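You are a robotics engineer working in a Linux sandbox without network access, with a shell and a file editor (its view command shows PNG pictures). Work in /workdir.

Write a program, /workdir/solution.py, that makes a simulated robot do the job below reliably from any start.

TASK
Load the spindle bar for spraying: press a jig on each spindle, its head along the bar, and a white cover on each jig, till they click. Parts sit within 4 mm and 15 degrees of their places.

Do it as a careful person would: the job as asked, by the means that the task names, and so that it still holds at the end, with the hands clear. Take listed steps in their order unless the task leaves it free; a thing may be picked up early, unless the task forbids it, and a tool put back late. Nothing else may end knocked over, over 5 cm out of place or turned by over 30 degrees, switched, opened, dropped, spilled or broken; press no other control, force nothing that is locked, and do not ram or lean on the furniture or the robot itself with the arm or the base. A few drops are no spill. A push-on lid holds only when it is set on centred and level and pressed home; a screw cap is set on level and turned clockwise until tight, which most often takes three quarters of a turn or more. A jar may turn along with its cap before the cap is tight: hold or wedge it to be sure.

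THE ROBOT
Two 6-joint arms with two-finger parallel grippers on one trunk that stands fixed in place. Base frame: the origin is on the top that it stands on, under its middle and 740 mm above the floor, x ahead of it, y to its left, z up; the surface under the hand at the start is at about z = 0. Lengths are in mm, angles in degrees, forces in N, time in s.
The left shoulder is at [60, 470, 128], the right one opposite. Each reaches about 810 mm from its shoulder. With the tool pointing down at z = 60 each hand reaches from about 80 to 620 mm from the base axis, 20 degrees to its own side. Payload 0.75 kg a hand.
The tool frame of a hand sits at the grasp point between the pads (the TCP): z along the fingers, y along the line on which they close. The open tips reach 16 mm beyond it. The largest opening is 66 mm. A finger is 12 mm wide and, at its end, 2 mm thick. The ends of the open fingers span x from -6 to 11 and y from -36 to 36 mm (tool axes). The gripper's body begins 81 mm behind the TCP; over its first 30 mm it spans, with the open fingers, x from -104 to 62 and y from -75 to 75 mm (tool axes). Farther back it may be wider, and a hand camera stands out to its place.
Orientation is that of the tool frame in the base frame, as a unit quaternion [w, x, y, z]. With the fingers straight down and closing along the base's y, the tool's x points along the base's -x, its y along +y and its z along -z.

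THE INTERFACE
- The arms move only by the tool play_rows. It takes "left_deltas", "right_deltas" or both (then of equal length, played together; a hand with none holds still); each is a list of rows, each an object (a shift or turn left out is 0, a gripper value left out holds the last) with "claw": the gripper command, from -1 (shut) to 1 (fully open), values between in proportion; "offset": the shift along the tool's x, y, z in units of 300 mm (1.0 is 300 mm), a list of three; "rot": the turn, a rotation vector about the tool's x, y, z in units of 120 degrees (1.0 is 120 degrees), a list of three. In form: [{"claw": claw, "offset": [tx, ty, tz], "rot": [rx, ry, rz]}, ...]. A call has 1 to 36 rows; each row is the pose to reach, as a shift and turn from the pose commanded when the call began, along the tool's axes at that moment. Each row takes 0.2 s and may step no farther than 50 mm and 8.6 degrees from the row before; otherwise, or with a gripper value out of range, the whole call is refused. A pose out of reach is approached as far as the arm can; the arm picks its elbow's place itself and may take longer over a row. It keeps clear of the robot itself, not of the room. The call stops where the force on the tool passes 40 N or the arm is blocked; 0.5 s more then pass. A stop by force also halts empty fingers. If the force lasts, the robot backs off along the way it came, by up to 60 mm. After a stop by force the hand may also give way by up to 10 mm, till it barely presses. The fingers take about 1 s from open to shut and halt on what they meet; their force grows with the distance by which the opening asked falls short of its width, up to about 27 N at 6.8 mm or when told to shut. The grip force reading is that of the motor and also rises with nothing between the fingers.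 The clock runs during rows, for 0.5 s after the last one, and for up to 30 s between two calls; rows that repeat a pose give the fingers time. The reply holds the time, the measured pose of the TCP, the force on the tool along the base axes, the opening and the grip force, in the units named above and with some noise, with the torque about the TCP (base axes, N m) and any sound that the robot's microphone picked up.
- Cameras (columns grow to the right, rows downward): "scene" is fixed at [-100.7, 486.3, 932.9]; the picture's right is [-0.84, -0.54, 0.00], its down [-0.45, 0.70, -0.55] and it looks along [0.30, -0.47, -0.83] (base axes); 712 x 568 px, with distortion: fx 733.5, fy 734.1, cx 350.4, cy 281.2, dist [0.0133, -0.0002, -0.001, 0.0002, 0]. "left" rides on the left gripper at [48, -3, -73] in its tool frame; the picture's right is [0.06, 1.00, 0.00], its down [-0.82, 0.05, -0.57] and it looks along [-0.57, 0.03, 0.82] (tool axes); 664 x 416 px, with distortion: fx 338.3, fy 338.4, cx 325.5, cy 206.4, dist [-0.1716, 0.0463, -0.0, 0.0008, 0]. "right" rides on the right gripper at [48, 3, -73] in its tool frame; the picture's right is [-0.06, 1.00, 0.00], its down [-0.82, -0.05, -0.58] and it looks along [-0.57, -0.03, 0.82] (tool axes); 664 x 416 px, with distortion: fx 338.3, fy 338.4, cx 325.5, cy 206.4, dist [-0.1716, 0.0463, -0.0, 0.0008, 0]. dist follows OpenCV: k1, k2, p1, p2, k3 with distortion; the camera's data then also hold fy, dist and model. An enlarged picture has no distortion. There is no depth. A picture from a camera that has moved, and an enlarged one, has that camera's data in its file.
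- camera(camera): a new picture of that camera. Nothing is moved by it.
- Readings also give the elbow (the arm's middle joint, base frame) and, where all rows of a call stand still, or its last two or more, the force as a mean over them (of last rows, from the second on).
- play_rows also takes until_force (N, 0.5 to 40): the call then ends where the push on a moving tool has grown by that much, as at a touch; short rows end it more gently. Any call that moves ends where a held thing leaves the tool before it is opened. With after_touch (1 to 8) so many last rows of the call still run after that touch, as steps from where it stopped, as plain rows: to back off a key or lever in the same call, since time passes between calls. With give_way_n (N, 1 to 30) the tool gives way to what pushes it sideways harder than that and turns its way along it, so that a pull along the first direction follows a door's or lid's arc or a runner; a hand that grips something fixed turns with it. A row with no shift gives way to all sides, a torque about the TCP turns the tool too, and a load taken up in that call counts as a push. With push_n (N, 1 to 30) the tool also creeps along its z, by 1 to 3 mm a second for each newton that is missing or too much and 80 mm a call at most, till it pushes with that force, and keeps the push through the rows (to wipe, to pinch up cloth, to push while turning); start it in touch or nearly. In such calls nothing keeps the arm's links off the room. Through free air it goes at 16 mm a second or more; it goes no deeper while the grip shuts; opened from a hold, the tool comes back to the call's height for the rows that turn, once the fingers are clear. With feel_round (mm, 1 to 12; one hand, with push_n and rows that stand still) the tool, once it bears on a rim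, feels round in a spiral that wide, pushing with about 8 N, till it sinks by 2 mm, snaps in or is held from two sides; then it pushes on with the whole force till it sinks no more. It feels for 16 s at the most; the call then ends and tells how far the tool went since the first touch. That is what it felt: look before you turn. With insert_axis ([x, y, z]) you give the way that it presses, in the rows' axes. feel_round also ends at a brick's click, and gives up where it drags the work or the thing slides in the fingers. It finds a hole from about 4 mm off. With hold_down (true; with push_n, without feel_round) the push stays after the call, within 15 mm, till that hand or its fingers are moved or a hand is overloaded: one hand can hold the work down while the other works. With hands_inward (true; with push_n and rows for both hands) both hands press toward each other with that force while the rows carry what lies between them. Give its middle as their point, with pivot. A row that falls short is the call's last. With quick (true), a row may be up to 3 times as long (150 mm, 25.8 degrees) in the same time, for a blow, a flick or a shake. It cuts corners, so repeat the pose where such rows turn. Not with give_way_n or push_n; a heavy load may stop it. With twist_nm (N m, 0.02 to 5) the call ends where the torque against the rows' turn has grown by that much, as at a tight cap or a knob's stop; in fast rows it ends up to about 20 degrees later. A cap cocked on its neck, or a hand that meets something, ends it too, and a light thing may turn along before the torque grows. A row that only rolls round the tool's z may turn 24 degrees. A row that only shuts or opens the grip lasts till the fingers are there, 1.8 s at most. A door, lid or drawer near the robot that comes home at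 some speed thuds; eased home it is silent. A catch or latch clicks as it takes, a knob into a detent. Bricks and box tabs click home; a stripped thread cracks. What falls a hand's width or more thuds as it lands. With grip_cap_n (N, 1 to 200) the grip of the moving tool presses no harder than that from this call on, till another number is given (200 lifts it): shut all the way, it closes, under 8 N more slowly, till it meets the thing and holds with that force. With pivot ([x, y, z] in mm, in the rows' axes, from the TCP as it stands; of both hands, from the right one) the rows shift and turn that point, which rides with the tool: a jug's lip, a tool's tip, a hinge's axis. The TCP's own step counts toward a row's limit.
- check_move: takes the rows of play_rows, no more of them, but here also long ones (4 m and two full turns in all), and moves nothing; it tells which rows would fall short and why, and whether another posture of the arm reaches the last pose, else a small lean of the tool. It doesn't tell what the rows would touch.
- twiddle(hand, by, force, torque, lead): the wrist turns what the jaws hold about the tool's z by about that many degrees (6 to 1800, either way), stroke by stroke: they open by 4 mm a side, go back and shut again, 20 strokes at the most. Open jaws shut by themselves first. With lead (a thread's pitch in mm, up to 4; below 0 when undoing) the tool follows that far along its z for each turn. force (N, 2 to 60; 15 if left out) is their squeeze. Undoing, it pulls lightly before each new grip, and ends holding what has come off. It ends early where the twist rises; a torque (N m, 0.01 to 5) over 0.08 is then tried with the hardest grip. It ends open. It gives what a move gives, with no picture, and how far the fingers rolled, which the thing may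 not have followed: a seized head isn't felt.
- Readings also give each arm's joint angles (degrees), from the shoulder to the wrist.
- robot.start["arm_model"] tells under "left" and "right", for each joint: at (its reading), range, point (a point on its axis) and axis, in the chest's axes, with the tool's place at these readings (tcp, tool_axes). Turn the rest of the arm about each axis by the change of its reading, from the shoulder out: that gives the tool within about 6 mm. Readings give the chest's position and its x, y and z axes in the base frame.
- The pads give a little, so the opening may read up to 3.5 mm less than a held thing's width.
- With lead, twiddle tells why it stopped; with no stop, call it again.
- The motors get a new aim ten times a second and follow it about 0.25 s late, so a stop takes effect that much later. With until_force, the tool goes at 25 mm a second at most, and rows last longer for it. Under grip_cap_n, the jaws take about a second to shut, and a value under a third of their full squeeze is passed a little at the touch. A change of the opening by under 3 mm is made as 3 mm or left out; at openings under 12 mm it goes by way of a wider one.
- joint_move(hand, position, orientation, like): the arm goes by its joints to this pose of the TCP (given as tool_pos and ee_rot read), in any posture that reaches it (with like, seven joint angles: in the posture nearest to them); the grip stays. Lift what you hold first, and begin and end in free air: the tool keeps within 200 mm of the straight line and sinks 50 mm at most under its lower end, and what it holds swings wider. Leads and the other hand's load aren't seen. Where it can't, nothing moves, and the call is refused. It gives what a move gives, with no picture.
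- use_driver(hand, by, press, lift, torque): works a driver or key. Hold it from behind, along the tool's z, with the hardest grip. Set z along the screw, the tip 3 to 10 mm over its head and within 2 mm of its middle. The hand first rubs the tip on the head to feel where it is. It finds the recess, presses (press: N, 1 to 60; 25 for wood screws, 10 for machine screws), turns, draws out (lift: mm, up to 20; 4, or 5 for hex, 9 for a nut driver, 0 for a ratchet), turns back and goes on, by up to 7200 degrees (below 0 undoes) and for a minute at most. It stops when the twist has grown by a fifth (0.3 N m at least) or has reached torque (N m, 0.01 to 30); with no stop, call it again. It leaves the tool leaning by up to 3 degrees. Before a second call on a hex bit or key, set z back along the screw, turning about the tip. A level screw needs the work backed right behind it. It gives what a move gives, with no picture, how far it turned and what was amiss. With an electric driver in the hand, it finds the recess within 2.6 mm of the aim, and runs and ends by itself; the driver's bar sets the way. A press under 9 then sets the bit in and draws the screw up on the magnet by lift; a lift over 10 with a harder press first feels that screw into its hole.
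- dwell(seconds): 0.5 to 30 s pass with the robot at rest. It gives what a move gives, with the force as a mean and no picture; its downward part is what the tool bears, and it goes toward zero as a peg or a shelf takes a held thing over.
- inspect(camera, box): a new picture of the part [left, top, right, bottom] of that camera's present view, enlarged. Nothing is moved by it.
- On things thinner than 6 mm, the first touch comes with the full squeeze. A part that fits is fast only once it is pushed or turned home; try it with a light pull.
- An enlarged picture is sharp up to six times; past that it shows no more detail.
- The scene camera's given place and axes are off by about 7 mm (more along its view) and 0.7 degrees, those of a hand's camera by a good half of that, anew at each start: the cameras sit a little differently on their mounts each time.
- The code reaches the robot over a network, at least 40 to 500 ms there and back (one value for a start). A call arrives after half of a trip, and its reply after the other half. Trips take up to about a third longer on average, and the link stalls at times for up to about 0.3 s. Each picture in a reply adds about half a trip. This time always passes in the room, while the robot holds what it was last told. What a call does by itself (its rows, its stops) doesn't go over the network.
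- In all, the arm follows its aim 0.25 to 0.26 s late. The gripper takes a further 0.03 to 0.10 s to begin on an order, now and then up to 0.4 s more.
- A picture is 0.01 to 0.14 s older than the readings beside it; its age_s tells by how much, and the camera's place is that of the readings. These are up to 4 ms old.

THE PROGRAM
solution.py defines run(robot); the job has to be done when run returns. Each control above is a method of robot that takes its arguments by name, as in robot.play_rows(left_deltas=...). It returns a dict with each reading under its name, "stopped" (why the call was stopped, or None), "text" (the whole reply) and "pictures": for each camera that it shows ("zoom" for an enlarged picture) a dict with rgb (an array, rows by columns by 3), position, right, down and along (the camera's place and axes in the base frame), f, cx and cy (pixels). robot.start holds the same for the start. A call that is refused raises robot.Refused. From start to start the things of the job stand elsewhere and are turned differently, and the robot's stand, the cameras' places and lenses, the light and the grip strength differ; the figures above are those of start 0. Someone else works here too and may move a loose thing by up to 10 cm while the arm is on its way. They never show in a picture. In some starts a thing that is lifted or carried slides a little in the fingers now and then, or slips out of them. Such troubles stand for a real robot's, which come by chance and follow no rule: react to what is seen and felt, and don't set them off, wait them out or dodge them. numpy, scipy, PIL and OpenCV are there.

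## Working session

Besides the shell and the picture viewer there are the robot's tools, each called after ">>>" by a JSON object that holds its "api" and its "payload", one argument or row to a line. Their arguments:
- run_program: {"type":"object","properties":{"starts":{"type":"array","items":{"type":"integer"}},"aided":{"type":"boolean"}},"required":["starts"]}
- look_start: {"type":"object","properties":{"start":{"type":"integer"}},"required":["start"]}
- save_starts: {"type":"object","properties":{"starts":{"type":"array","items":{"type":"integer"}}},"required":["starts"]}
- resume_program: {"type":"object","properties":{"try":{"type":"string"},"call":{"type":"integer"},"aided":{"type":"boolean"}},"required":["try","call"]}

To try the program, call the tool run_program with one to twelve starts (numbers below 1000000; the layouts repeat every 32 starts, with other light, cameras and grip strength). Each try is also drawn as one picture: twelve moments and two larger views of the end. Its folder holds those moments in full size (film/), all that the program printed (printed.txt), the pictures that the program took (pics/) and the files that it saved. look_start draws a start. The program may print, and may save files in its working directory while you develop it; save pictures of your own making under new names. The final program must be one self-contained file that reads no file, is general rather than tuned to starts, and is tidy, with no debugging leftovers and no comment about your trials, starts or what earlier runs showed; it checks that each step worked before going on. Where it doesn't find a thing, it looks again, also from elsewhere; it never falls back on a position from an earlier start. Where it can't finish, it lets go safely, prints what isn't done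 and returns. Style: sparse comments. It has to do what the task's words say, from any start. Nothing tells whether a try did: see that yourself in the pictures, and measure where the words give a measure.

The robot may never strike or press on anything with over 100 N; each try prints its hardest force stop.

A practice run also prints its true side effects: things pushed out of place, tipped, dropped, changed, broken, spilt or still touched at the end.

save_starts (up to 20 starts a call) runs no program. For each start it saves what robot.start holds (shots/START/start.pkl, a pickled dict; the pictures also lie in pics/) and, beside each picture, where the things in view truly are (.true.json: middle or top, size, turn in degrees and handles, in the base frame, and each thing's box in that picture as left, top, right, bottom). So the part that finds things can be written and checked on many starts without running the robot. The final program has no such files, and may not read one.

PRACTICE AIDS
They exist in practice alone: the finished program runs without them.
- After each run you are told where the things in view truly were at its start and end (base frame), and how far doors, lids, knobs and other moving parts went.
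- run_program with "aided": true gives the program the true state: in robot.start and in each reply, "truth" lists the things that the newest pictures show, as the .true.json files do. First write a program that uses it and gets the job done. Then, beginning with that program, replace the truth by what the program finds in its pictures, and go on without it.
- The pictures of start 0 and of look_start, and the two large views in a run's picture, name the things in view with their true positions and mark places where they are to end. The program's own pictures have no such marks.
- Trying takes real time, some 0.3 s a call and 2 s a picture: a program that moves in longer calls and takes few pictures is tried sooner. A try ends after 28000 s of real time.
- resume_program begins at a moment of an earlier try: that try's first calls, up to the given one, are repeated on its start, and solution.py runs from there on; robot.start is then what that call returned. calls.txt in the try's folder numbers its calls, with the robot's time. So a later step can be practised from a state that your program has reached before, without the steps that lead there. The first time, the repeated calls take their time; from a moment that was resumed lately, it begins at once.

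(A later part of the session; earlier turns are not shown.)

>>> {"api": "run_program", "payload": {
  "starts": [3,4,6,9,10,11,12,15,16,17,18]
}}

```text
start 3: the program ran to its end; ended at 104 s after 66 calls; force stops 0; side effects: none; picture: runs/016_start3/film.png
truly, at the start (base frame, mm): clean jig middle [257.0, 323.0, 8.0], turned 77.0 degrees; clean jig middle [302.0, 439.0, 8.0], turned 35.0 degrees; clean jig middle [138.0, 328.0, 8.0], turned 26.0 degrees; clean jig middle [124.0, 159.0, 8.0], turned 4.0 degrees; clean jig middle [335.0, 173.0, 8.0], turned -16.0 degrees; clean jig middle [187.0, 74.0, 8.0], turned -147.0 degrees; bare cover middle [272.0, -297.0, 12.0], turned 100.0 degrees; bare cover middle [97.0, -31.0, 12.0], turned 104.0 degrees; bare cover middle [192.0, -279.0, 12.0], turned -171.0 degrees; bare cover middle [340.0, -325.0, 12.0], turned 64.0 degrees; bare cover middle [46.0, -137.0, 12.0], turned -61.0 degrees; bare cover middle [202.0, -44.0, 12.0], turned 95.0 degrees; supply blister tray middle [235.0, -170.0, 8.0], turned -90.0 degrees; leaflet middle [566.0, -70.0, 133.0], turned -90.0 degrees
truly, at the end (base frame, mm): clean jig middle [257.0, 323.0, 8.0], turned 77.0 degrees; clean jig middle [302.0, 439.0, 8.0], turned 35.0 degrees; clean jig middle [138.0, 328.0, 8.0], turned 26.0 degrees; clean jig middle [124.0, 159.0, 8.0], turned 4.0 degrees; clean jig middle [335.0, 173.0, 8.0], turned -16.0 degrees; clean jig middle [187.0, 74.0, 8.0], turned -147.0 degrees; bare cover middle [272.0, -297.0, 12.0], turned 100.0 degrees; bare cover middle [97.0, -31.0, 12.0], turned 104.0 degrees; bare cover middle [192.0, -279.0, 12.0], turned -171.0 degrees; bare cover middle [340.0, -325.0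, 12.0], turned 64.0 degrees; bare cover middle [46.0, -137.0, 12.0], turned -61.0 degrees; bare cover middle [202.0, -44.0, 12.0], turned 95.0 degrees; scrap tray middle [350.0, 750.0, 15.0], turned -90.0 degrees; supply blister tray middle [235.0, -170.0, 8.0], turned -90.0 degrees
26 6 6

start 4: the program ran to its end; ended at 115 s after 66 calls; force stops 0; side effects: none; picture: runs/016_start4/film.png
truly, at the start (base frame, mm): clean jig middle [409.0, 169.0, 47.0], turned -92.0 degrees; clean jig middle [106.0, 164.0, 9.0], turned 119.0 degrees; clean jig middle [112.0, 137.0, 11.0], turned -153.0 degrees; clean jig middle [205.0, 134.0, 19.0], turned 173.0 degrees; clean jig middle [144.0, -9.0, 8.0], turned 91.0 degrees; clean jig middle [443.0, 365.0, 8.0], turned -64.0 degrees; bare cover middle [319.0, 80.0, 12.0], turned -168.0 degrees; bare cover middle [360.0, -303.0, 12.0], turned -35.0 degrees; bare cover middle [69.0, -222.0, 12.0], turned 110.0 degrees; bare cover middle [113.0, -100.0, 12.0], turned 119.0 degrees; bare cover middle [291.0, -21.0, 12.0], turned -96.0 degrees; bare cover middle [155.0, -291.0, 12.0], turned -64.0 degrees; leaflet middle [522.0, -35.0, 133.0], turned -92.0 degrees; supply blister tray middle [235.0, -170.0, 8.0], turned -90.0 degrees
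truly, at the end (base frame, mm): clean jig middle [409.0, 169.0, 47.0], turned -92.0 degrees; clean jig middle [106.0, 164.0, 9.0], turned 119.0 degrees; clean jig middle [112.0, 137.0, 11.0], turned -153.0 degrees; clean jig middle [205.0, 134.0, 19.0], turned 173.0 degrees; clean jig middle [144.0, -9.0, 8.0], turned 91.0 degrees; clean jig middle [443.0, 365.0, 8.0], turned -64.0 degrees; bare cover middle [319.0, 80.0, 12.0], turned -168.0 degrees; bare cover middle [360.0, -303.0, 12.0], turned -35.0 degrees; bare cover middle [69.0, -222.0, 12.0], turned 110.0 degrees; bare cover middle [113.0, -100.0, 12.0], turned 119.0 degrees; bare cover middle [291.0, -21.0, 12.0], turned -96.0 degrees; bare cover middle [155.0, -291.0, 12.0], turned -64.0 degrees; scrap tray middle [350.0, 750.0, 15.0], turned -90.0 degrees; supply blister tray middle [235.0, -170.0, 8.0], turned -90.0 degrees
26 4 6

start 6: the program did not end by itself; ended at 116 s after 65 calls; force stops 0; side effects: none; picture: runs/016_start6/film.png
truly, at the start (base frame, mm): clean jig middle [383.0, 266.0, 8.0], turned -165.0 degrees; clean jig middle [285.0, 460.0, 8.0], turned 43.0 degrees; clean jig middle [160.0, 176.0, 8.0], turned 115.0 degrees; clean jig middle [367.0, 153.0, 8.0], turned -24.0 degrees; clean jig middle [169.0, 310.0, 8.0], turned 93.0 degrees; clean jig middle [247.0, 89.0, 8.0], turned 15.0 degrees; bare cover middle [191.0, -40.0, 12.0], turned -60.0 degrees; bare cover middle [124.0, 55.0, 12.0], turned 59.0 degrees; bare cover middle [276.0, -6.0, 12.0], turned -179.0 degrees; bare cover middle [370.0, 14.0, 12.0], turned -160.0 degrees; bare cover middle [87.0, -110.0, 12.0], turned 171.0 degrees; bare cover middle [281.0, -208.0, 20.0],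 turned -97.0 degrees; leaflet middle [577.0, 90.0, 133.0], turned -89.0 degrees; supply blister tray middle [328.0, -174.0, 8.0], turned -97.0 degrees
truly, at the end (base frame, mm): clean jig middle [383.0, 266.0, 8.0], turned -165.0 degrees; clean jig middle [285.0, 460.0, 8.0], turned 43.0 degrees; clean jig middle [160.0, 176.0, 8.0], turned 115.0 degrees; clean jig middle [367.0, 153.0, 8.0], turned -24.0 degrees; clean jig middle [169.0, 310.0, 8.0], turned 93.0 degrees; clean jig middle [247.0, 89.0, 8.0], turned 15.0 degrees; bare cover middle [191.0, -40.0, 12.0], turned -60.0 degrees; bare cover middle [124.0, 55.0, 12.0], turned 59.0 degrees; bare cover middle [276.0, -6.0, 12.0], turned -179.0 degrees; bare cover middle [370.0, 14.0, 12.0], turned -160.0 degrees; bare cover middle [87.0, -110.0, 12.0], turned 171.0 degrees; bare cover middle [281.0, -208.0, 20.0], turned -97.0 degrees; supply blister tray middle [328.0, -174.0, 8.0], turned -97.0 degrees

start 9: the program ran to its end; ended at 95 s after 66 calls; force stops 0; side effects: none; picture: runs/016_start9/film.png
truly, at the start (base frame, mm): clean jig middle [380.0, 366.0, 8.0], turned -77.0 degrees; clean jig middle [373.0, 156.0, 8.0], turned 3.0 degrees; clean jig middle [198.0, 141.0, 8.0], turned 19.0 degrees; clean jig middle [381.0, 25.0, 8.0], turned -14.0 degrees; clean jig middle [321.0, 366.0, 11.0], turned -165.0 degrees; bare cover middle [366.0, -290.0, 12.0], turned -178.0 degrees; bare cover middle [262.0, 26.0, 12.0], turned -118.0 degrees; bare cover middle [285.0, -79.0, 20.0], turned -90.0 degrees; bare cover middle [352.0, -225.0, 12.0], turned -164.0 degrees; bare cover middle [146.0, 29.0, 12.0], turned -26.0 degrees; bare cover middle [106.0, -82.0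, 12.0], turned -83.0 degrees; supply blister tray middle [285.0, -120.0, 8.0], turned -90.0 degrees; leaflet middle [579.0, 107.0, 133.0], turned -96.0 degrees
truly, at the end (base frame, mm): clean jig middle [380.0, 366.0, 8.0], turned -77.0 degrees; clean jig middle [373.0, 156.0, 8.0], turned 3.0 degrees; clean jig middle [198.0, 141.0, 8.0], turned 19.0 degrees; clean jig middle [381.0, 25.0, 8.0], turned -14.0 degrees; clean jig middle [321.0, 366.0, 11.0], turned -165.0 degrees; bare cover middle [366.0, -290.0, 12.0], turned -178.0 degrees; bare cover middle [262.0, 26.0, 12.0], turned -118.0 degrees; bare cover middle [285.0, -79.0, 20.0], turned -90.0 degrees; bare cover middle [352.0, -225.0, 12.0], turned -164.0 degrees; bare cover middle [146.0, 29.0, 12.0], turned -26.0 degrees; bare cover middle [106.0, -82.0, 12.0], turned -83.0 degrees
26 6 6

start 10: the program did not end by itself; ended at 120 s after 65 calls; force stops 0; side effects: none; picture: runs/016_start10/film.png
truly, at the start (base frame, mm): clean jig middle [330.0, 323.0, 10.0], turned -58.0 degrees; clean jig middle [298.0, 255.0, 30.0], turned -34.0 degrees; clean jig middle [329.0, 74.0, 10.0], turned 23.0 degrees; clean jig middle [320.0, 164.0, 15.0], turned 119.0 degrees; clean jig middle [172.0, 299.0, 8.0], turned -72.0 degrees; clean jig middle [273.0, 39.0, 8.0], turned -81.0 degrees; bare cover middle [134.0, 121.0, 12.0], turned -97.0 degrees; bare cover middle [121.0, -131.0, 12.0], turned -21.0 degrees; bare cover middle [128.0, -39.0, 12.0], turned 101.0 degrees; bare cover middle [205.0, 17.0, 12.0], turned -64.0 degrees; bare cover middle [255.0, -309.0, 12.0], turned 158.0 degrees; bare cover middle [115.0, -226.0, 12.0], turned -68.0 degrees; supply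 blister tray middle [235.0, -120.0, 8.0], turned -90.0 degrees; leaflet middle [547.0, 14.0, 133.0], turned -85.0 degrees
truly, at the end (base frame, mm): clean jig middle [330.0, 323.0, 10.0], turned -58.0 degrees; clean jig middle [298.0, 255.0, 30.0], turned -34.0 degrees; clean jig middle [329.0, 74.0, 10.0], turned 23.0 degrees; clean jig middle [320.0, 164.0, 15.0], turned 119.0 degrees; clean jig middle [172.0, 299.0, 8.0], turned -72.0 degrees; clean jig middle [273.0, 39.0, 8.0], turned -81.0 degrees; bare cover middle [134.0, 121.0, 12.0], turned -97.0 degrees; bare cover middle [121.0, -131.0, 12.0], turned -21.0 degrees; bare cover middle [128.0, -39.0, 12.0], turned 101.0 degrees; bare cover middle [205.0, 17.0, 12.0], turned -64.0 degrees; bare cover middle [255.0, -309.0, 12.0], turned 158.0 degrees; bare cover middle [115.0, -226.0, 12.0], turned -68.0 degrees

start 11: the program ran to its end; ended at 99 s after 66 calls; force stops 0; side effects: none; picture: runs/016_start11/film.png
truly, at the start (base frame, mm): clean jig middle [145.0, -11.0, 8.0], turned 77.0 degrees; clean jig middle [159.0, 77.0, 8.0], turned 67.0 degrees; clean jig middle [166.0, 249.0, 8.0], turned -109.0 degrees; clean jig middle [175.0, 325.0, 8.0], turned 176.0 degrees; clean jig middle [459.0, -121.0, 44.0], turned 93.0 degrees; clean jig middle [53.0, -167.0, 8.0], turned -168.0 degrees; bare cover middle [338.0, -350.0, 12.0], turned -148.0 degrees; bare cover middle [116.0, -321.0, 12.0], turned 170.0 degrees; bare cover middle [66.0, 133.0, 12.0], turned -46.0 degrees; bare cover middle [222.0, -26.0, 12.0], turned -94.0 degrees; bare cover middle [193.0, -129.0, 20.0], turned -90.0 degrees; bare cover middle [302.0, -27.0, 12.0], turned 149.0 degrees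; supply blister tray middle [235.0, -170.0, 8.0], turned -90.0 degrees; leaflet middle [537.0, 16.0, 133.0], turned -87.0 degrees
truly, at the end (base frame, mm): clean jig middle [145.0, -11.0, 8.0], turned 77.0 degrees; clean jig middle [159.0, 77.0, 8.0], turned 67.0 degrees; clean jig middle [166.0, 249.0, 8.0], turned -109.0 degrees; clean jig middle [175.0, 325.0, 8.0], turned 176.0 degrees; clean jig middle [459.0, -121.0, 44.0], turned 93.0 degrees; clean jig middle [53.0, -167.0, 8.0], turned -168.0 degrees; bare cover middle [338.0, -350.0, 12.0], turned -148.0 degrees; bare cover middle [116.0, -321.0, 12.0], turned 170.0 degrees; bare cover middle [66.0, 133.0, 12.0], turned -46.0 degrees; bare cover middle [222.0, -26.0, 12.0], turned -94.0 degrees; bare cover middle [193.0, -129.0, 20.0], turned -90.0 degrees; bare cover middle [302.0, -27.0, 12.0], turned 149.0 degrees; scrap tray middle [350.0, 750.0, 15.0], turned -90.0 degrees; supply blister tray middle [235.0, -170.0, 8.0], turned -90.0 degrees
26 6 6

start 12: the program ran to its end; ended at 105 s after 66 calls; force stops 0; side effects: none; picture: runs/016_start12/film.png
truly, at the start (base frame, mm): clean jig middle [200.0, 339.0, 8.0], turned -3.0 degrees; clean jig middle [159.0, 66.0, 8.0], turned -113.0 degrees; clean jig middle [355.0, 43.0, 8.0], turned 170.0 degrees; clean jig middle [220.0, 44.0, 8.0], turned 143.0 degrees; clean jig middle [187.0, 192.0, 8.0], turned -136.0 degrees; clean jig middle [378.0, 220.0, 8.0], turned -5.0 degrees; bare cover middle [327.0, -79.0, 20.0], turned -90.0 degrees; bare cover middle [383.0, -122.0, 12.0], turned -97.0 degrees; bare cover middle [285.0, -79.0, 20.0], turned -90.0 degrees; bare cover middle [351.0, -259.0, 12.0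], turned 180.0 degrees; bare cover middle [177.0, -38.0, 12.0], turned 66.0 degrees; bare cover middle [152.0, -151.0, 12.0], turned 72.0 degrees; supply blister tray middle [285.0, -120.0, 8.0], turned -90.0 degrees; leaflet middle [600.0, -28.0, 133.0], turned -85.0 degrees
truly, at the end (base frame, mm): clean jig middle [200.0, 339.0, 8.0], turned -3.0 degrees; clean jig middle [159.0, 66.0, 8.0], turned -113.0 degrees; clean jig middle [355.0, 43.0, 8.0], turned 170.0 degrees; clean jig middle [220.0, 44.0, 8.0], turned 143.0 degrees; clean jig middle [187.0, 192.0, 8.0], turned -136.0 degrees; clean jig middle [378.0, 220.0, 8.0], turned -5.0 degrees; bare cover middle [327.0, -79.0, 20.0], turned -90.0 degrees; bare cover middle [383.0, -122.0, 12.0], turned -97.0 degrees; bare cover middle [285.0, -79.0, 20.0], turned -90.0 degrees; bare cover middle [351.0, -259.0, 12.0], turned 180.0 degrees; bare cover middle [177.0, -38.0, 12.0], turned 66.0 degrees; bare cover middle [152.0, -151.0, 12.0], turned 72.0 degrees
26 6 6

start 15: the program ran to its end; ended at 100 s after 66 calls; force stops 0; side effects: none; picture: runs/016_start15/film.png
truly, at the start (base frame, mm): clean jig middle [142.0, -24.0, 8.0], turned -166.0 degrees; clean jig middle [377.0, 300.0, 16.0], turned 118.0 degrees; clean jig middle [473.0, 413.0, 10.0], turned 140.0 degrees; clean jig middle [241.0, 288.0, 8.0], turned -167.0 degrees; clean jig middle [162.0, 157.0, 8.0], turned 38.0 degrees; clean jig middle [168.0, 294.0, 8.0], turned -169.0 degrees; bare cover middle [389.0, -227.0, 12.0], turned -86.0 degrees; bare cover middle [370.0, 21.0, 12.0], turned 101.0 degrees; bare cover middle [387.0, 133.0, 12.0], turned 79.0 degrees; bare cover middle [162.0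, -163.0, 12.0], turned -166.0 degrees; bare cover middle [390.0, -329.0, 12.0], turned -35.0 degrees; bare cover middle [271.0, 30.0, 12.0], turned 41.0 degrees; supply blister tray middle [285.0, -120.0, 8.0], turned -90.0 degrees; leaflet middle [597.0, -22.0, 133.0], turned -95.0 degrees
truly, at the end (base frame, mm): clean jig middle [142.0, -24.0, 8.0], turned -166.0 degrees; clean jig middle [377.0, 300.0, 16.0], turned 118.0 degrees; clean jig middle [473.0, 413.0, 10.0], turned 140.0 degrees; clean jig middle [241.0, 288.0, 8.0], turned -167.0 degrees; clean jig middle [162.0, 157.0, 8.0], turned 38.0 degrees; clean jig middle [168.0, 294.0, 8.0], turned -169.0 degrees; bare cover middle [389.0, -227.0, 12.0], turned -86.0 degrees; bare cover middle [370.0, 21.0, 12.0], turned 101.0 degrees; bare cover middle [387.0, 133.0, 12.0], turned 79.0 degrees; bare cover middle [162.0, -163.0, 12.0], turned -166.0 degrees; bare cover middle [390.0, -329.0, 12.0], turned -35.0 degrees; bare cover middle [271.0, 30.0, 12.0], turned 41.0 degrees
26 6 6

start 16: the program ran to its end; ended at 110 s after 64 calls; force stops 0; side effects: none; picture: runs/016_start16/film.png
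truly, at the start (base frame, mm): clean jig middle [333.0, 339.0, 8.0], turned 120.0 degrees; clean jig middle [313.0, 95.0, 13.0], turned 144.0 degrees; clean jig middle [218.0, 402.0, 12.0], turned -147.0 degrees; clean jig middle [94.0, 285.0, 8.0], turned 78.0 degrees; clean jig middle [125.0, 19.0, 8.0], turned -18.0 degrees; clean jig middle [325.0, 205.0, 8.0], turned -9.0 degrees; bare cover middle [277.0, -79.0, 20.0], turned -90.0 degrees; bare cover middle [113.0, -224.0, 12.0], turned -128.0 degrees; bare cover middle [334.0, -82.0, 12.0], turned -104.0 degrees; bare cover middle [108.0, 133.0, 12.0], turned 83.0 degrees; bare cover middle [110.0, -138.0, 12.0], turned 22.0 degrees; bare cover middle [268.0, 16.0, 12.0], turned -34.0 degrees; leaflet middle [550.0, 135.0, 133.0], turned -92.0 degrees; supply blister tray middle [235.0, -120.0, 8.0], turned -90.0 degrees
truly, at the end (base frame, mm): clean jig middle [333.0, 339.0, 8.0], turned 120.0 degrees; clean jig middle [313.0, 95.0, 13.0], turned 144.0 degrees; clean jig middle [218.0, 402.0, 12.0], turned -147.0 degrees; clean jig middle [94.0, 285.0, 8.0], turned 78.0 degrees; clean jig middle [125.0, 19.0, 8.0], turned -18.0 degrees; clean jig middle [325.0, 205.0, 8.0], turned -9.0 degrees; bare cover middle [277.0, -79.0, 20.0], turned -90.0 degrees; bare cover middle [113.0, -224.0, 12.0], turned -128.0 degrees; bare cover middle [334.0, -82.0, 12.0], turned -104.0 degrees; bare cover middle [108.0, 133.0, 12.0], turned 83.0 degrees; bare cover middle [110.0, -138.0, 12.0], turned 22.0 degrees; bare cover middle [268.0, 16.0, 12.0], turned -34.0 degrees
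26 6 6

start 17: the program ran to its end; ended at 95 s after 65 calls; force stops 0; side effects: none; picture: runs/016_start17/film.png
truly, at the start (base frame, mm): clean jig middle [150.0, 223.0, 8.0], turned 59.0 degrees; clean jig middle [381.0, 268.0, 8.0], turned -169.0 degrees; clean jig middle [358.0, 186.0, 22.0], turned 44.0 degrees; clean jig middle [123.0, -24.0, 8.0], turned 161.0 degrees; clean jig middle [345.0, 367.0, 8.0], turned 174.0 degrees; clean jig middle [360.0, 115.0, 8.0], turned -13.0 degrees; bare cover middle [106.0, -216.0, 12.0], turned -38.0 degrees; bare cover middle [236.0, 13.0, 12.0], turned -22.0 degrees; bare cover middle [384.0, -62.0, 12.0], turned -87.0 degrees; bare cover middle [367.0, -299.0, 12.0], turned 132.0 degrees; bare cover middle [131.0, -112.0, 12.0], turned 169.0 degrees; supply blister tray middle [285.0, -120.0, 8.0], turned -90.0 degrees; leaflet middle [589.0, 58.0, 133.0], turned -97.0 degrees
truly, at the end (base frame, mm): clean jig middle [150.0, 223.0, 8.0], turned 59.0 degrees; clean jig middle [381.0, 268.0, 8.0], turned -169.0 degrees; clean jig middle [358.0, 186.0, 22.0], turned 44.0 degrees; clean jig middle [123.0, -24.0, 8.0], turned 161.0 degrees; clean jig middle [345.0, 367.0, 8.0], turned 174.0 degrees; clean jig middle [360.0, 115.0, 8.0], turned -13.0 degrees; bare cover middle [180.0, 102.0, 12.0], turned 108.0 degrees; bare cover middle [106.0, -216.0, 12.0], turned -38.0 degrees; bare cover middle [236.0, 13.0, 12.0], turned -22.0 degrees; bare cover middle [384.0, -62.0, 12.0], turned -87.0 degrees; bare cover middle [367.0, -299.0, 12.0], turned 132.0 degrees; bare cover middle [131.0, -112.0, 12.0], turned 169.0 degrees
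26 6 6

start 18: the program ran to its end; ended at 109 s after 64 calls; force stops 0; side effects: none; picture: runs/016_start18/film.png
truly, at the start (base frame, mm): clean jig middle [373.0, 303.0, 8.0], turned 171.0 degrees; clean jig middle [378.0, 206.0, 15.0], turned -36.0 degrees; clean jig middle [175.0, 205.0, 8.0], turned 136.0 degrees; clean jig middle [104.0, 250.0, 8.0], turned 156.0 degrees; clean jig middle [361.0, 66.0, 10.0], turned -67.0 degrees; clean jig middle [119.0, 62.0, 8.0], turned -143.0 degrees; bare cover middle [221.0, 137.0, 12.0], turned -111.0 degrees; bare cover middle [385.0, -300.0, 12.0], turned -48.0 degrees; bare cover middle [296.0, -286.0, 12.0], turned -104.0 degrees; bare cover middle [112.0, -51.0, 12.0], turned -15.0 degrees; bare cover middle [377.0, -41.0, 12.0], turned 112.0 degrees; bare cover middle [220.0, 37.0, 12.0], turned -58.0 degrees; supply blister tray middle [285.0, -120.0, 8.0], turned -90.0 degrees; leaflet middle [595.0, 60.0, 133.0], turned -84.0 degrees
truly, at the end (base frame, mm): clean jig middle [373.0, 303.0, 8.0], turned 171.0 degrees; clean jig middle [378.0, 206.0, 15.0], turned -36.0 degrees; clean jig middle [175.0, 205.0, 8.0], turned 136.0 degrees; clean jig middle [104.0, 250.0, 8.0], turned 156.0 degrees; clean jig middle [361.0, 66.0, 10.0], turned -67.0 degrees; clean jig middle [119.0, 62.0, 8.0], turned -143.0 degrees; bare cover middle [221.0, 137.0, 12.0], turned -111.0 degrees; bare cover middle [385.0, -300.0, 12.0], turned -48.0 degrees; bare cover middle [296.0, -286.0, 12.0], turned -104.0 degrees; bare cover middle [112.0, -51.0, 12.0], turned -15.0 degrees; bare cover middle [377.0, -41.0, 12.0], turned 112.0 degrees; bare cover middle [220.0, 37.0, 12.0], turned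 -58.0 degrees
26 6 6
```

>>> {"api": "run_program", "payload": {
  "starts": [19,21,22,23,24,26,28,29,30,31]
}}

```text
start 19: the program ran to its end; ended at 93 s after 65 calls; force stops 0; side effects: none; picture: runs/017_start19/film.png
truly, at the start (base frame, mm): clean jig middle [236.0, 110.0, 40.0], turned -40.0 degrees; clean jig middle [463.0, 346.0, 10.0], turned 143.0 degrees; clean jig middle [331.0, 371.0, 8.0], turned 32.0 degrees; clean jig middle [172.0, 210.0, 22.0], turned -54.0 degrees; clean jig middle [103.0, 194.0, 8.0], turned 0.0 degrees; clean jig middle [160.0, -6.0, 8.0], turned 125.0 degrees; bare cover middle [270.0, -36.0, 12.0], turned 79.0 degrees; bare cover middle [126.0, -314.0, 12.0], turned -7.0 degrees; bare cover middle [224.0, -332.0, 12.0], turned -131.0 degrees; bare cover middle [317.0, 116.0, 12.0], turned -80.0 degrees; bare cover middle [132.0, -81.0, 12.0], turned 81.0 degrees; bare cover middle [72.0, -229.0, 12.0], turned 95.0 degrees; leaflet middle [564.0, -59.0, 133.0], turned -88.0 degrees; supply blister tray middle [235.0, -170.0, 8.0], turned -90.0 degrees
truly, at the end (base frame, mm): clean jig middle [236.0, 110.0, 40.0], turned -40.0 degrees; clean jig middle [463.0, 346.0, 10.0], turned 143.0 degrees; clean jig middle [331.0, 371.0, 8.0], turned 32.0 degrees; clean jig middle [172.0, 210.0, 22.0], turned -54.0 degrees; clean jig middle [103.0, 194.0, 8.0], turned 0.0 degrees; clean jig middle [160.0, -6.0, 8.0], turned 125.0 degrees; bare cover middle [270.0, -36.0, 12.0], turned 79.0 degrees; bare cover middle [126.0, -314.0, 12.0], turned -7.0 degrees; bare cover middle [224.0, -332.0, 12.0], turned -131.0 degrees; bare cover middle [317.0, 116.0, 12.0], turned -80.0 degrees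; bare cover middle [132.0, -81.0, 12.0], turned 81.0 degrees; bare cover middle [72.0, -229.0, 12.0], turned 95.0 degrees; scrap tray middle [350.0, 750.0, 15.0], turned -90.0 degrees; supply blister tray middle [235.0, -170.0, 8.0], turned -90.0 degrees
26 6 6

start 21: the program ran to its end; ended at 92 s after 64 calls; force stops 0; side effects: none; picture: runs/017_start21/film.png
truly, at the start (base frame, mm): clean jig middle [116.0, 321.0, 8.0], turned -66.0 degrees; clean jig middle [295.0, 243.0, 8.0], turned 159.0 degrees; clean jig middle [327.0, 174.0, 8.0], turned -19.0 degrees; clean jig middle [332.0, 349.0, 8.0], turned -119.0 degrees; clean jig middle [463.0, 158.0, 43.0], turned 92.0 degrees; clean jig middle [290.0, -17.0, 8.0], turned -147.0 degrees; bare cover middle [155.0, 61.0, 12.0], turned -8.0 degrees; bare cover middle [368.0, -314.0, 12.0], turned -59.0 degrees; bare cover middle [235.0, -129.0, 20.0], turned -90.0 degrees; bare cover middle [133.0, -25.0, 12.0], turned 40.0 degrees; bare cover middle [75.0, 186.0, 12.0], turned -82.0 degrees; bare cover middle [84.0, -251.0, 12.0], turned -95.0 degrees; scrap tray middle [350.0, 750.0, 15.0], turned -90.0 degrees; supply blister tray middle [235.0, -170.0, 8.0], turned -90.0 degrees
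truly, at the end (base frame, mm): clean jig middle [116.0, 321.0, 8.0], turned -66.0 degrees; clean jig middle [295.0, 243.0, 8.0], turned 159.0 degrees; clean jig middle [327.0, 174.0, 8.0], turned -19.0 degrees; clean jig middle [332.0, 349.0, 8.0], turned -119.0 degrees; clean jig middle [463.0, 158.0, 43.0], turned 92.0 degrees; clean jig middle [290.0, -17.0, 8.0], turned -147.0 degrees; bare cover middle [155.0, 61.0, 12.0], turned -8.0 degrees; bare cover middle [368.0, -314.0, 12.0], turned -59.0 degrees; bare cover middle [235.0, -129.0, 20.0], turned -90.0 degrees; bare cover middle [133.0, -25.0, 12.0], turned 40.0 degrees; bare cover middle [75.0, 186.0, 12.0], turned -82.0 degrees; bare cover middle [84.0, -251.0, 12.0], turned -95.0 degrees; scrap tray middle [350.0, 750.0, 15.0], turned -90.0 degrees; supply blister tray middle [235.0, -170.0, 8.0], turned -90.0 degrees
26 6 6

start 22: the program ran to its end; ended at 96 s after 66 calls; force stops 0; side effects: none; picture: runs/017_start22/film.png
truly, at the start (base frame, mm): clean jig middle [144.0, 163.0, 8.0], turned -60.0 degrees; clean jig middle [415.0, 253.0, 35.0], turned 48.0 degrees; clean jig middle [352.0, 370.0, 8.0], turned 175.0 degrees; clean jig middle [419.0, 109.0, 29.0], turned 73.0 degrees; clean jig middle [122.0, -126.0, 8.0], turned 62.0 degrees; clean jig middle [382.0, -203.0, 8.0], turned -1.0 degrees; bare cover middle [251.0, 217.0, 12.0], turned 104.0 degrees; bare cover middle [197.0, -11.0, 12.0], turned -83.0 degrees; bare cover middle [381.0, -63.0, 12.0], turned 105.0 degrees; bare cover middle [295.0, -282.0, 12.0], turned 8.0 degrees; bare cover middle [351.0, 38.0, 12.0], turned -85.0 degrees; bare cover middle [232.0, 33.0, 12.0], turned -49.0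 degrees; supply blister tray middle [285.0, -120.0, 8.0], turned -90.0 degrees; leaflet middle [572.0, 114.0, 133.0], turned -94.0 degrees
truly, at the end (base frame, mm): clean jig middle [144.0, 163.0, 8.0], turned -60.0 degrees; clean jig middle [415.0, 253.0, 35.0], turned 48.0 degrees; clean jig middle [352.0, 370.0, 8.0], turned 175.0 degrees; clean jig middle [419.0, 109.0, 29.0], turned 73.0 degrees; clean jig middle [122.0, -126.0, 8.0], turned 62.0 degrees; clean jig middle [382.0, -203.0, 8.0], turned -1.0 degrees; bare cover middle [251.0, 217.0, 12.0], turned 104.0 degrees; bare cover middle [197.0, -11.0, 12.0], turned -83.0 degrees; bare cover middle [381.0, -63.0, 12.0], turned 105.0 degrees; bare cover middle [295.0, -282.0, 12.0], turned 8.0 degrees; bare cover middle [351.0, 38.0, 12.0], turned -85.0 degrees; bare cover middle [232.0, 33.0, 12.0], turned -49.0 degrees
26 3 5

start 23: the program ran to its end; ended at 116 s after 65 calls; force stops 0; side effects: none; picture: runs/017_start23/film.png
truly, at the start (base frame, mm): clean jig middle [205.0, 329.0, 8.0], turned 118.0 degrees; clean jig middle [382.0, 89.0, 8.0], turned -25.0 degrees; clean jig middle [442.0, 377.0, 8.0], turned 96.0 degrees; clean jig middle [161.0, 191.0, 8.0], turned 43.0 degrees; clean jig middle [216.0, 231.0, 10.0], turned 19.0 degrees; clean jig middle [493.0, 21.0, 45.0], turned 85.0 degrees; bare cover middle [327.0, -79.0, 20.0], turned -90.0 degrees; bare cover middle [109.0, -39.0, 12.0], turned -116.0 degrees; bare cover middle [391.0, -151.0, 12.0], turned -93.0 degrees; bare cover middle [277.0, 4.0, 12.0], turned 8.0 degrees; bare cover middle [170.0, -215.0, 12.0], turned -167.0 degrees; bare cover middle [144.0, 78.0, 12.0], turned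 -151.0 degrees; supply blister tray middle [285.0, -120.0, 8.0], turned -90.0 degrees; leaflet middle [580.0, 30.0, 133.0], turned -96.0 degrees
truly, at the end (base frame, mm): clean jig middle [205.0, 329.0, 8.0], turned 118.0 degrees; clean jig middle [382.0, 89.0, 8.0], turned -25.0 degrees; clean jig middle [442.0, 377.0, 8.0], turned 96.0 degrees; clean jig middle [161.0, 191.0, 8.0], turned 43.0 degrees; clean jig middle [216.0, 231.0, 10.0], turned 19.0 degrees; clean jig middle [493.0, 21.0, 45.0], turned 85.0 degrees; bare cover middle [327.0, -79.0, 20.0], turned -90.0 degrees; bare cover middle [109.0, -39.0, 12.0], turned -116.0 degrees; bare cover middle [391.0, -151.0, 12.0], turned -93.0 degrees; bare cover middle [277.0, 4.0, 12.0], turned 8.0 degrees; bare cover middle [170.0, -215.0, 12.0], turned -167.0 degrees; bare cover middle [144.0, 78.0, 12.0], turned -151.0 degrees
26 6 6

start 24: the program ran to its end; ended at 104 s after 65 calls; force stops 0; side effects: none; picture: runs/017_start24/film.png
truly, at the start (base frame, mm): clean jig middle [91.0, 157.0, 8.0], turned -180.0 degrees; clean jig middle [454.0, 354.0, 10.0], turned 134.0 degrees; clean jig middle [174.0, -5.0, 8.0], turned 14.0 degrees; clean jig middle [164.0, 305.0, 8.0], turned -156.0 degrees; clean jig middle [294.0, 335.0, 8.0], turned 166.0 degrees; clean jig middle [367.0, 178.0, 19.0], turned -88.0 degrees; bare cover middle [302.0, -24.0, 12.0], turned 18.0 degrees; bare cover middle [171.0, -324.0, 12.0], turned -120.0 degrees; bare cover middle [56.0, -156.0, 12.0], turned -48.0 degrees; bare cover middle [468.0, -249.0, 12.0], turned 75.0 degrees; bare cover middle [159.0, 68.0, 12.0], turned 178.0 degrees; bare cover middle [193.0, -210.0, 20.0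], turned -90.0 degrees; supply blister tray middle [235.0, -170.0, 8.0], turned -90.0 degrees; leaflet middle [555.0, 38.0, 133.0], turned -95.0 degrees
truly, at the end (base frame, mm): clean jig middle [91.0, 157.0, 8.0], turned -180.0 degrees; clean jig middle [454.0, 354.0, 10.0], turned 134.0 degrees; clean jig middle [174.0, -5.0, 8.0], turned 14.0 degrees; clean jig middle [164.0, 305.0, 8.0], turned -156.0 degrees; clean jig middle [294.0, 335.0, 8.0], turned 166.0 degrees; clean jig middle [367.0, 178.0, 19.0], turned -88.0 degrees; bare cover middle [302.0, -24.0, 12.0], turned 18.0 degrees; bare cover middle [171.0, -324.0, 12.0], turned -120.0 degrees; bare cover middle [56.0, -156.0, 12.0], turned -48.0 degrees; bare cover middle [468.0, -249.0, 12.0], turned 75.0 degrees; bare cover middle [159.0, 68.0, 12.0], turned 178.0 degrees; bare cover middle [193.0, -210.0, 20.0], turned -90.0 degrees; scrap tray middle [350.0, 750.0, 15.0], turned -90.0 degrees; supply blister tray middle [235.0, -170.0, 8.0], turned -90.0 degrees
26 6 6

start 26: the program ran to its end; ended at 113 s after 66 calls; force stops 0; side effects: none; picture: runs/017_start26/film.png
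truly, at the start (base frame, mm): clean jig middle [145.0, 232.0, 8.0], turned 167.0 degrees; clean jig middle [397.0, 258.0, 18.0], turned 113.0 degrees; clean jig middle [233.0, 36.0, 8.0], turned 118.0 degrees; clean jig middle [412.0, 381.0, 8.0], turned 16.0 degrees; clean jig middle [130.0, 93.0, 8.0], turned 129.0 degrees; clean jig middle [375.0, 55.0, 8.0], turned 0.0 degrees; bare cover middle [376.0, -139.0, 12.0], turned 77.0 degrees; bare cover middle [158.0, 44.0, 12.0], turned 73.0 degrees; bare cover middle [257.0, -2.0, 12.0], turned 171.0 degrees; bare cover middle [410.0, -265.0, 12.0], turned -39.0 degrees; bare cover middle [283.0, -285.0, 12.0], turned 157.0 degrees; bare cover middle [139.0, -181.0, 12.0], turned -5.0 degrees; supply blister tray middle [285.0, -120.0, 8.0], turned -90.0 degrees; leaflet middle [610.0, -67.0, 133.0], turned -88.0 degrees
truly, at the end (base frame, mm): clean jig middle [145.0, 232.0, 8.0], turned 167.0 degrees; clean jig middle [397.0, 258.0, 18.0], turned 113.0 degrees; clean jig middle [233.0, 36.0, 8.0], turned 118.0 degrees; clean jig middle [412.0, 381.0, 8.0], turned 16.0 degrees; clean jig middle [130.0, 93.0, 8.0], turned 129.0 degrees; clean jig middle [375.0, 55.0, 8.0], turned 0.0 degrees; bare cover middle [376.0, -139.0, 12.0], turned 77.0 degrees; bare cover middle [158.0, 44.0, 12.0], turned 73.0 degrees; bare cover middle [257.0, -2.0, 12.0], turned 171.0 degrees; bare cover middle [410.0, -265.0, 12.0], turned -39.0 degrees; bare cover middle [283.0, -285.0, 12.0], turned 157.0 degrees; bare cover middle [139.0, -181.0, 12.0], turned -5.0 degrees
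26 6 6

start 28: the program ran to its end; ended at 100 s after 65 calls; force stops 0; side effects: none; picture: runs/017_start28/film.png
truly, at the start (base frame, mm): clean jig middle [468.0, 173.0, 29.0], turned 147.0 degrees; clean jig middle [375.0, 257.0, 8.0], turned -27.0 degrees; clean jig middle [298.0, -30.0, 8.0], turned -177.0 degrees; clean jig middle [218.0, 4.0, 8.0], turned -6.0 degrees; clean jig middle [172.0, 48.0, 8.0], turned 150.0 degrees; clean jig middle [210.0, 340.0, 8.0], turned 125.0 degrees; bare cover middle [159.0, -200.0, 12.0], turned -47.0 degrees; bare cover middle [360.0, -24.0, 12.0], turned -26.0 degrees; bare cover middle [262.0, -353.0, 12.0], turned 4.0 degrees; bare cover middle [285.0, -211.0, 20.0], turned -90.0 degrees; bare cover middle [144.0, -91.0, 12.0], turned -22.0 degrees; supply blister tray middle [285.0, -170.0, 8.0], turned -90.0 degrees; leaflet middle [587.0, 108.0, 133.0], turned -89.0 degrees
truly, at the end (base frame, mm): clean jig middle [468.0, 173.0, 29.0], turned 147.0 degrees; clean jig middle [375.0, 257.0, 8.0], turned -27.0 degrees; clean jig middle [298.0, -30.0, 8.0], turned -177.0 degrees; clean jig middle [218.0, 4.0, 8.0], turned -6.0 degrees; clean jig middle [172.0, 48.0, 8.0], turned 150.0 degrees; bare cover middle [159.0, -200.0, 12.0], turned -47.0 degrees; bare cover middle [360.0, -24.0, 12.0], turned -26.0 degrees; bare cover middle [262.0, -353.0, 12.0], turned 4.0 degrees; bare cover middle [285.0, -211.0, 20.0], turned -90.0 degrees; bare cover middle [144.0, -91.0, 12.0], turned -22.0 degrees; supply blister tray middle [285.0, -170.0, 8.0], turned -90.0 degrees; scrap tray middle [400.0, 750.0, 15.0], turned -90.0 degrees
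26 6 6

start 29: the program ran to its end; ended at 101 s after 66 calls; force stops 0; side effects: none; picture: runs/017_start29/film.png
truly, at the start (base frame, mm): clean jig middle [143.0, 309.0, 8.0], turned 42.0 degrees; clean jig middle [123.0, 81.0, 8.0], turned 164.0 degrees; clean jig middle [316.0, 228.0, 8.0], turned -18.0 degrees; clean jig middle [312.0, 23.0, 10.0], turned -59.0 degrees; clean jig middle [323.0, 351.0, 8.0], turned -1.0 degrees; clean jig middle [200.0, -18.0, 8.0], turned 86.0 degrees; bare cover middle [128.0, -262.0, 12.0], turned 64.0 degrees; bare cover middle [244.0, -342.0, 12.0], turned -96.0 degrees; bare cover middle [102.0, -55.0, 12.0], turned -117.0 degrees; bare cover middle [245.0, -202.0, 20.0], turned -89.0 degrees; bare cover middle [202.0, -121.0, 20.0], turned -89.0 degrees; bare cover middle [203.0, -202.0, 20.0], turned -89.0 degrees; supply blister tray middle [245.0, -161.0, 8.0], turned -89.0 degrees; leaflet middle [536.0, -78.0, 133.0], turned -89.0 degrees
truly, at the end (base frame, mm): clean jig middle [143.0, 309.0, 8.0], turned 42.0 degrees; clean jig middle [123.0, 81.0, 8.0], turned 164.0 degrees; clean jig middle [316.0, 228.0, 8.0], turned -18.0 degrees; clean jig middle [312.0, 23.0, 10.0], turned -59.0 degrees; clean jig middle [323.0, 351.0, 8.0], turned -1.0 degrees; clean jig middle [200.0, -18.0, 8.0], turned 86.0 degrees; bare cover middle [128.0, -262.0, 12.0], turned 64.0 degrees; bare cover middle [244.0, -342.0, 12.0], turned -96.0 degrees; bare cover middle [102.0, -55.0, 12.0], turned -117.0 degrees; bare cover middle [245.0, -202.0, 20.0], turned -89.0 degrees; bare cover middle [202.0, -121.0, 20.0], turned -89.0 degrees; bare cover middle [203.0, -202.0, 20.0], turned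 -89.0 degrees; scrap tray middle [350.0, 750.0, 15.0], turned -90.0 degrees; supply blister tray middle [245.0, -161.0, 8.0], turned -89.0 degrees
26 6 6

start 30: the program ran to its end; ended at 102 s after 65 calls; force stops 0; side effects: none; picture: runs/017_start30/film.png
truly, at the start (base frame, mm): clean jig middle [153.0, 277.0, 8.0], turned 165.0 degrees; clean jig middle [284.0, 295.0, 40.0], turned -16.0 degrees; clean jig middle [380.0, 38.0, 8.0], turned -173.0 degrees; clean jig middle [150.0, 103.0, 8.0], turned -26.0 degrees; clean jig middle [381.0, 170.0, 8.0], turned -22.0 degrees; clean jig middle [363.0, 368.0, 8.0], turned 144.0 degrees; bare cover middle [327.0, -79.0, 20.0], turned -90.0 degrees; bare cover middle [381.0, -198.0, 12.0], turned 84.0 degrees; bare cover middle [282.0, 30.0, 12.0], turned 63.0 degrees; bare cover middle [163.0, -138.0, 12.0], turned -63.0 degrees; bare cover middle [139.0, -33.0, 12.0], turned -129.0 degrees; bare cover middle [304.0, -274.0, 12.0], turned -26.0 degrees; supply blister tray middle [285.0, -120.0, 8.0], turned -90.0 degrees; leaflet middle [584.0, -74.0, 133.0], turned -87.0 degrees
truly, at the end (base frame, mm): clean jig middle [153.0, 277.0, 8.0], turned 165.0 degrees; clean jig middle [284.0, 295.0, 40.0], turned -16.0 degrees; clean jig middle [380.0, 38.0, 8.0], turned -173.0 degrees; clean jig middle [150.0, 103.0, 8.0], turned -26.0 degrees; clean jig middle [381.0, 170.0, 8.0], turned -22.0 degrees; clean jig middle [363.0, 368.0, 8.0], turned 144.0 degrees; bare cover middle [327.0, -79.0, 20.0], turned -90.0 degrees; bare cover middle [381.0, -198.0, 12.0], turned 84.0 degrees; bare cover middle [282.0, 30.0, 12.0], turned 63.0 degrees; bare cover middle [163.0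, -138.0, 12.0], turned -63.0 degrees; bare cover middle [139.0, -33.0, 12.0], turned -129.0 degrees; bare cover middle [304.0, -274.0, 12.0], turned -26.0 degrees
26 6 6

start 31: the program ran to its end; ended at 102 s after 65 calls; force stops 0; side effects: none; picture: runs/017_start31/film.png
truly, at the start (base frame, mm): clean jig middle [345.0, 241.0, 14.0], turned -9.0 degrees; clean jig middle [149.0, -10.0, 8.0], turned -174.0 degrees; clean jig middle [319.0, 372.0, 19.0], turned -55.0 degrees; clean jig middle [341.0, 396.0, 8.0], turned -78.0 degrees; clean jig middle [345.0, -114.0, 26.0], turned -117.0 degrees; clean jig middle [121.0, 284.0, 8.0], turned 88.0 degrees; bare cover middle [330.0, -56.0, 12.0], turned -92.0 degrees; bare cover middle [61.0, -166.0, 12.0], turned 145.0 degrees; bare cover middle [245.0, -323.0, 12.0], turned 38.0 degrees; bare cover middle [235.0, -210.0, 20.0], turned -90.0 degrees; bare cover middle [273.0, -43.0, 12.0], turned -85.0 degrees; bare cover middle [149.0, 120.0, 12.0], turned -162.0 degrees; supply blister tray middle [234.0, -170.0, 8.0], turned -89.0 degrees; leaflet middle [532.0, -13.0, 133.0], turned -91.0 degrees
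truly, at the end (base frame, mm): clean jig middle [345.0, 241.0, 14.0], turned -9.0 degrees; clean jig middle [149.0, -10.0, 8.0], turned -174.0 degrees; clean jig middle [319.0, 372.0, 19.0], turned -55.0 degrees; clean jig middle [341.0, 396.0, 8.0], turned -78.0 degrees; clean jig middle [345.0, -114.0, 26.0], turned -117.0 degrees; clean jig middle [121.0, 284.0, 8.0], turned 88.0 degrees; bare cover middle [330.0, -56.0, 12.0], turned -92.0 degrees; bare cover middle [61.0, -166.0, 12.0], turned 145.0 degrees; bare cover middle [245.0, -323.0, 12.0], turned 38.0 degrees; bare cover middle [235.0, -210.0, 20.0], turned -90.0 degrees; bare cover middle [273.0, -43.0, 12.0], turned -85.0 degrees; bare cover middle [149.0, 120.0, 12.0], turned -162.0 degrees; scrap tray middle [350.0, 750.0, 15.0], turned -90.0 degrees; supply blister tray middle [234.0, -170.0, 8.0], turned -89.0 degrees
26 6 6
```

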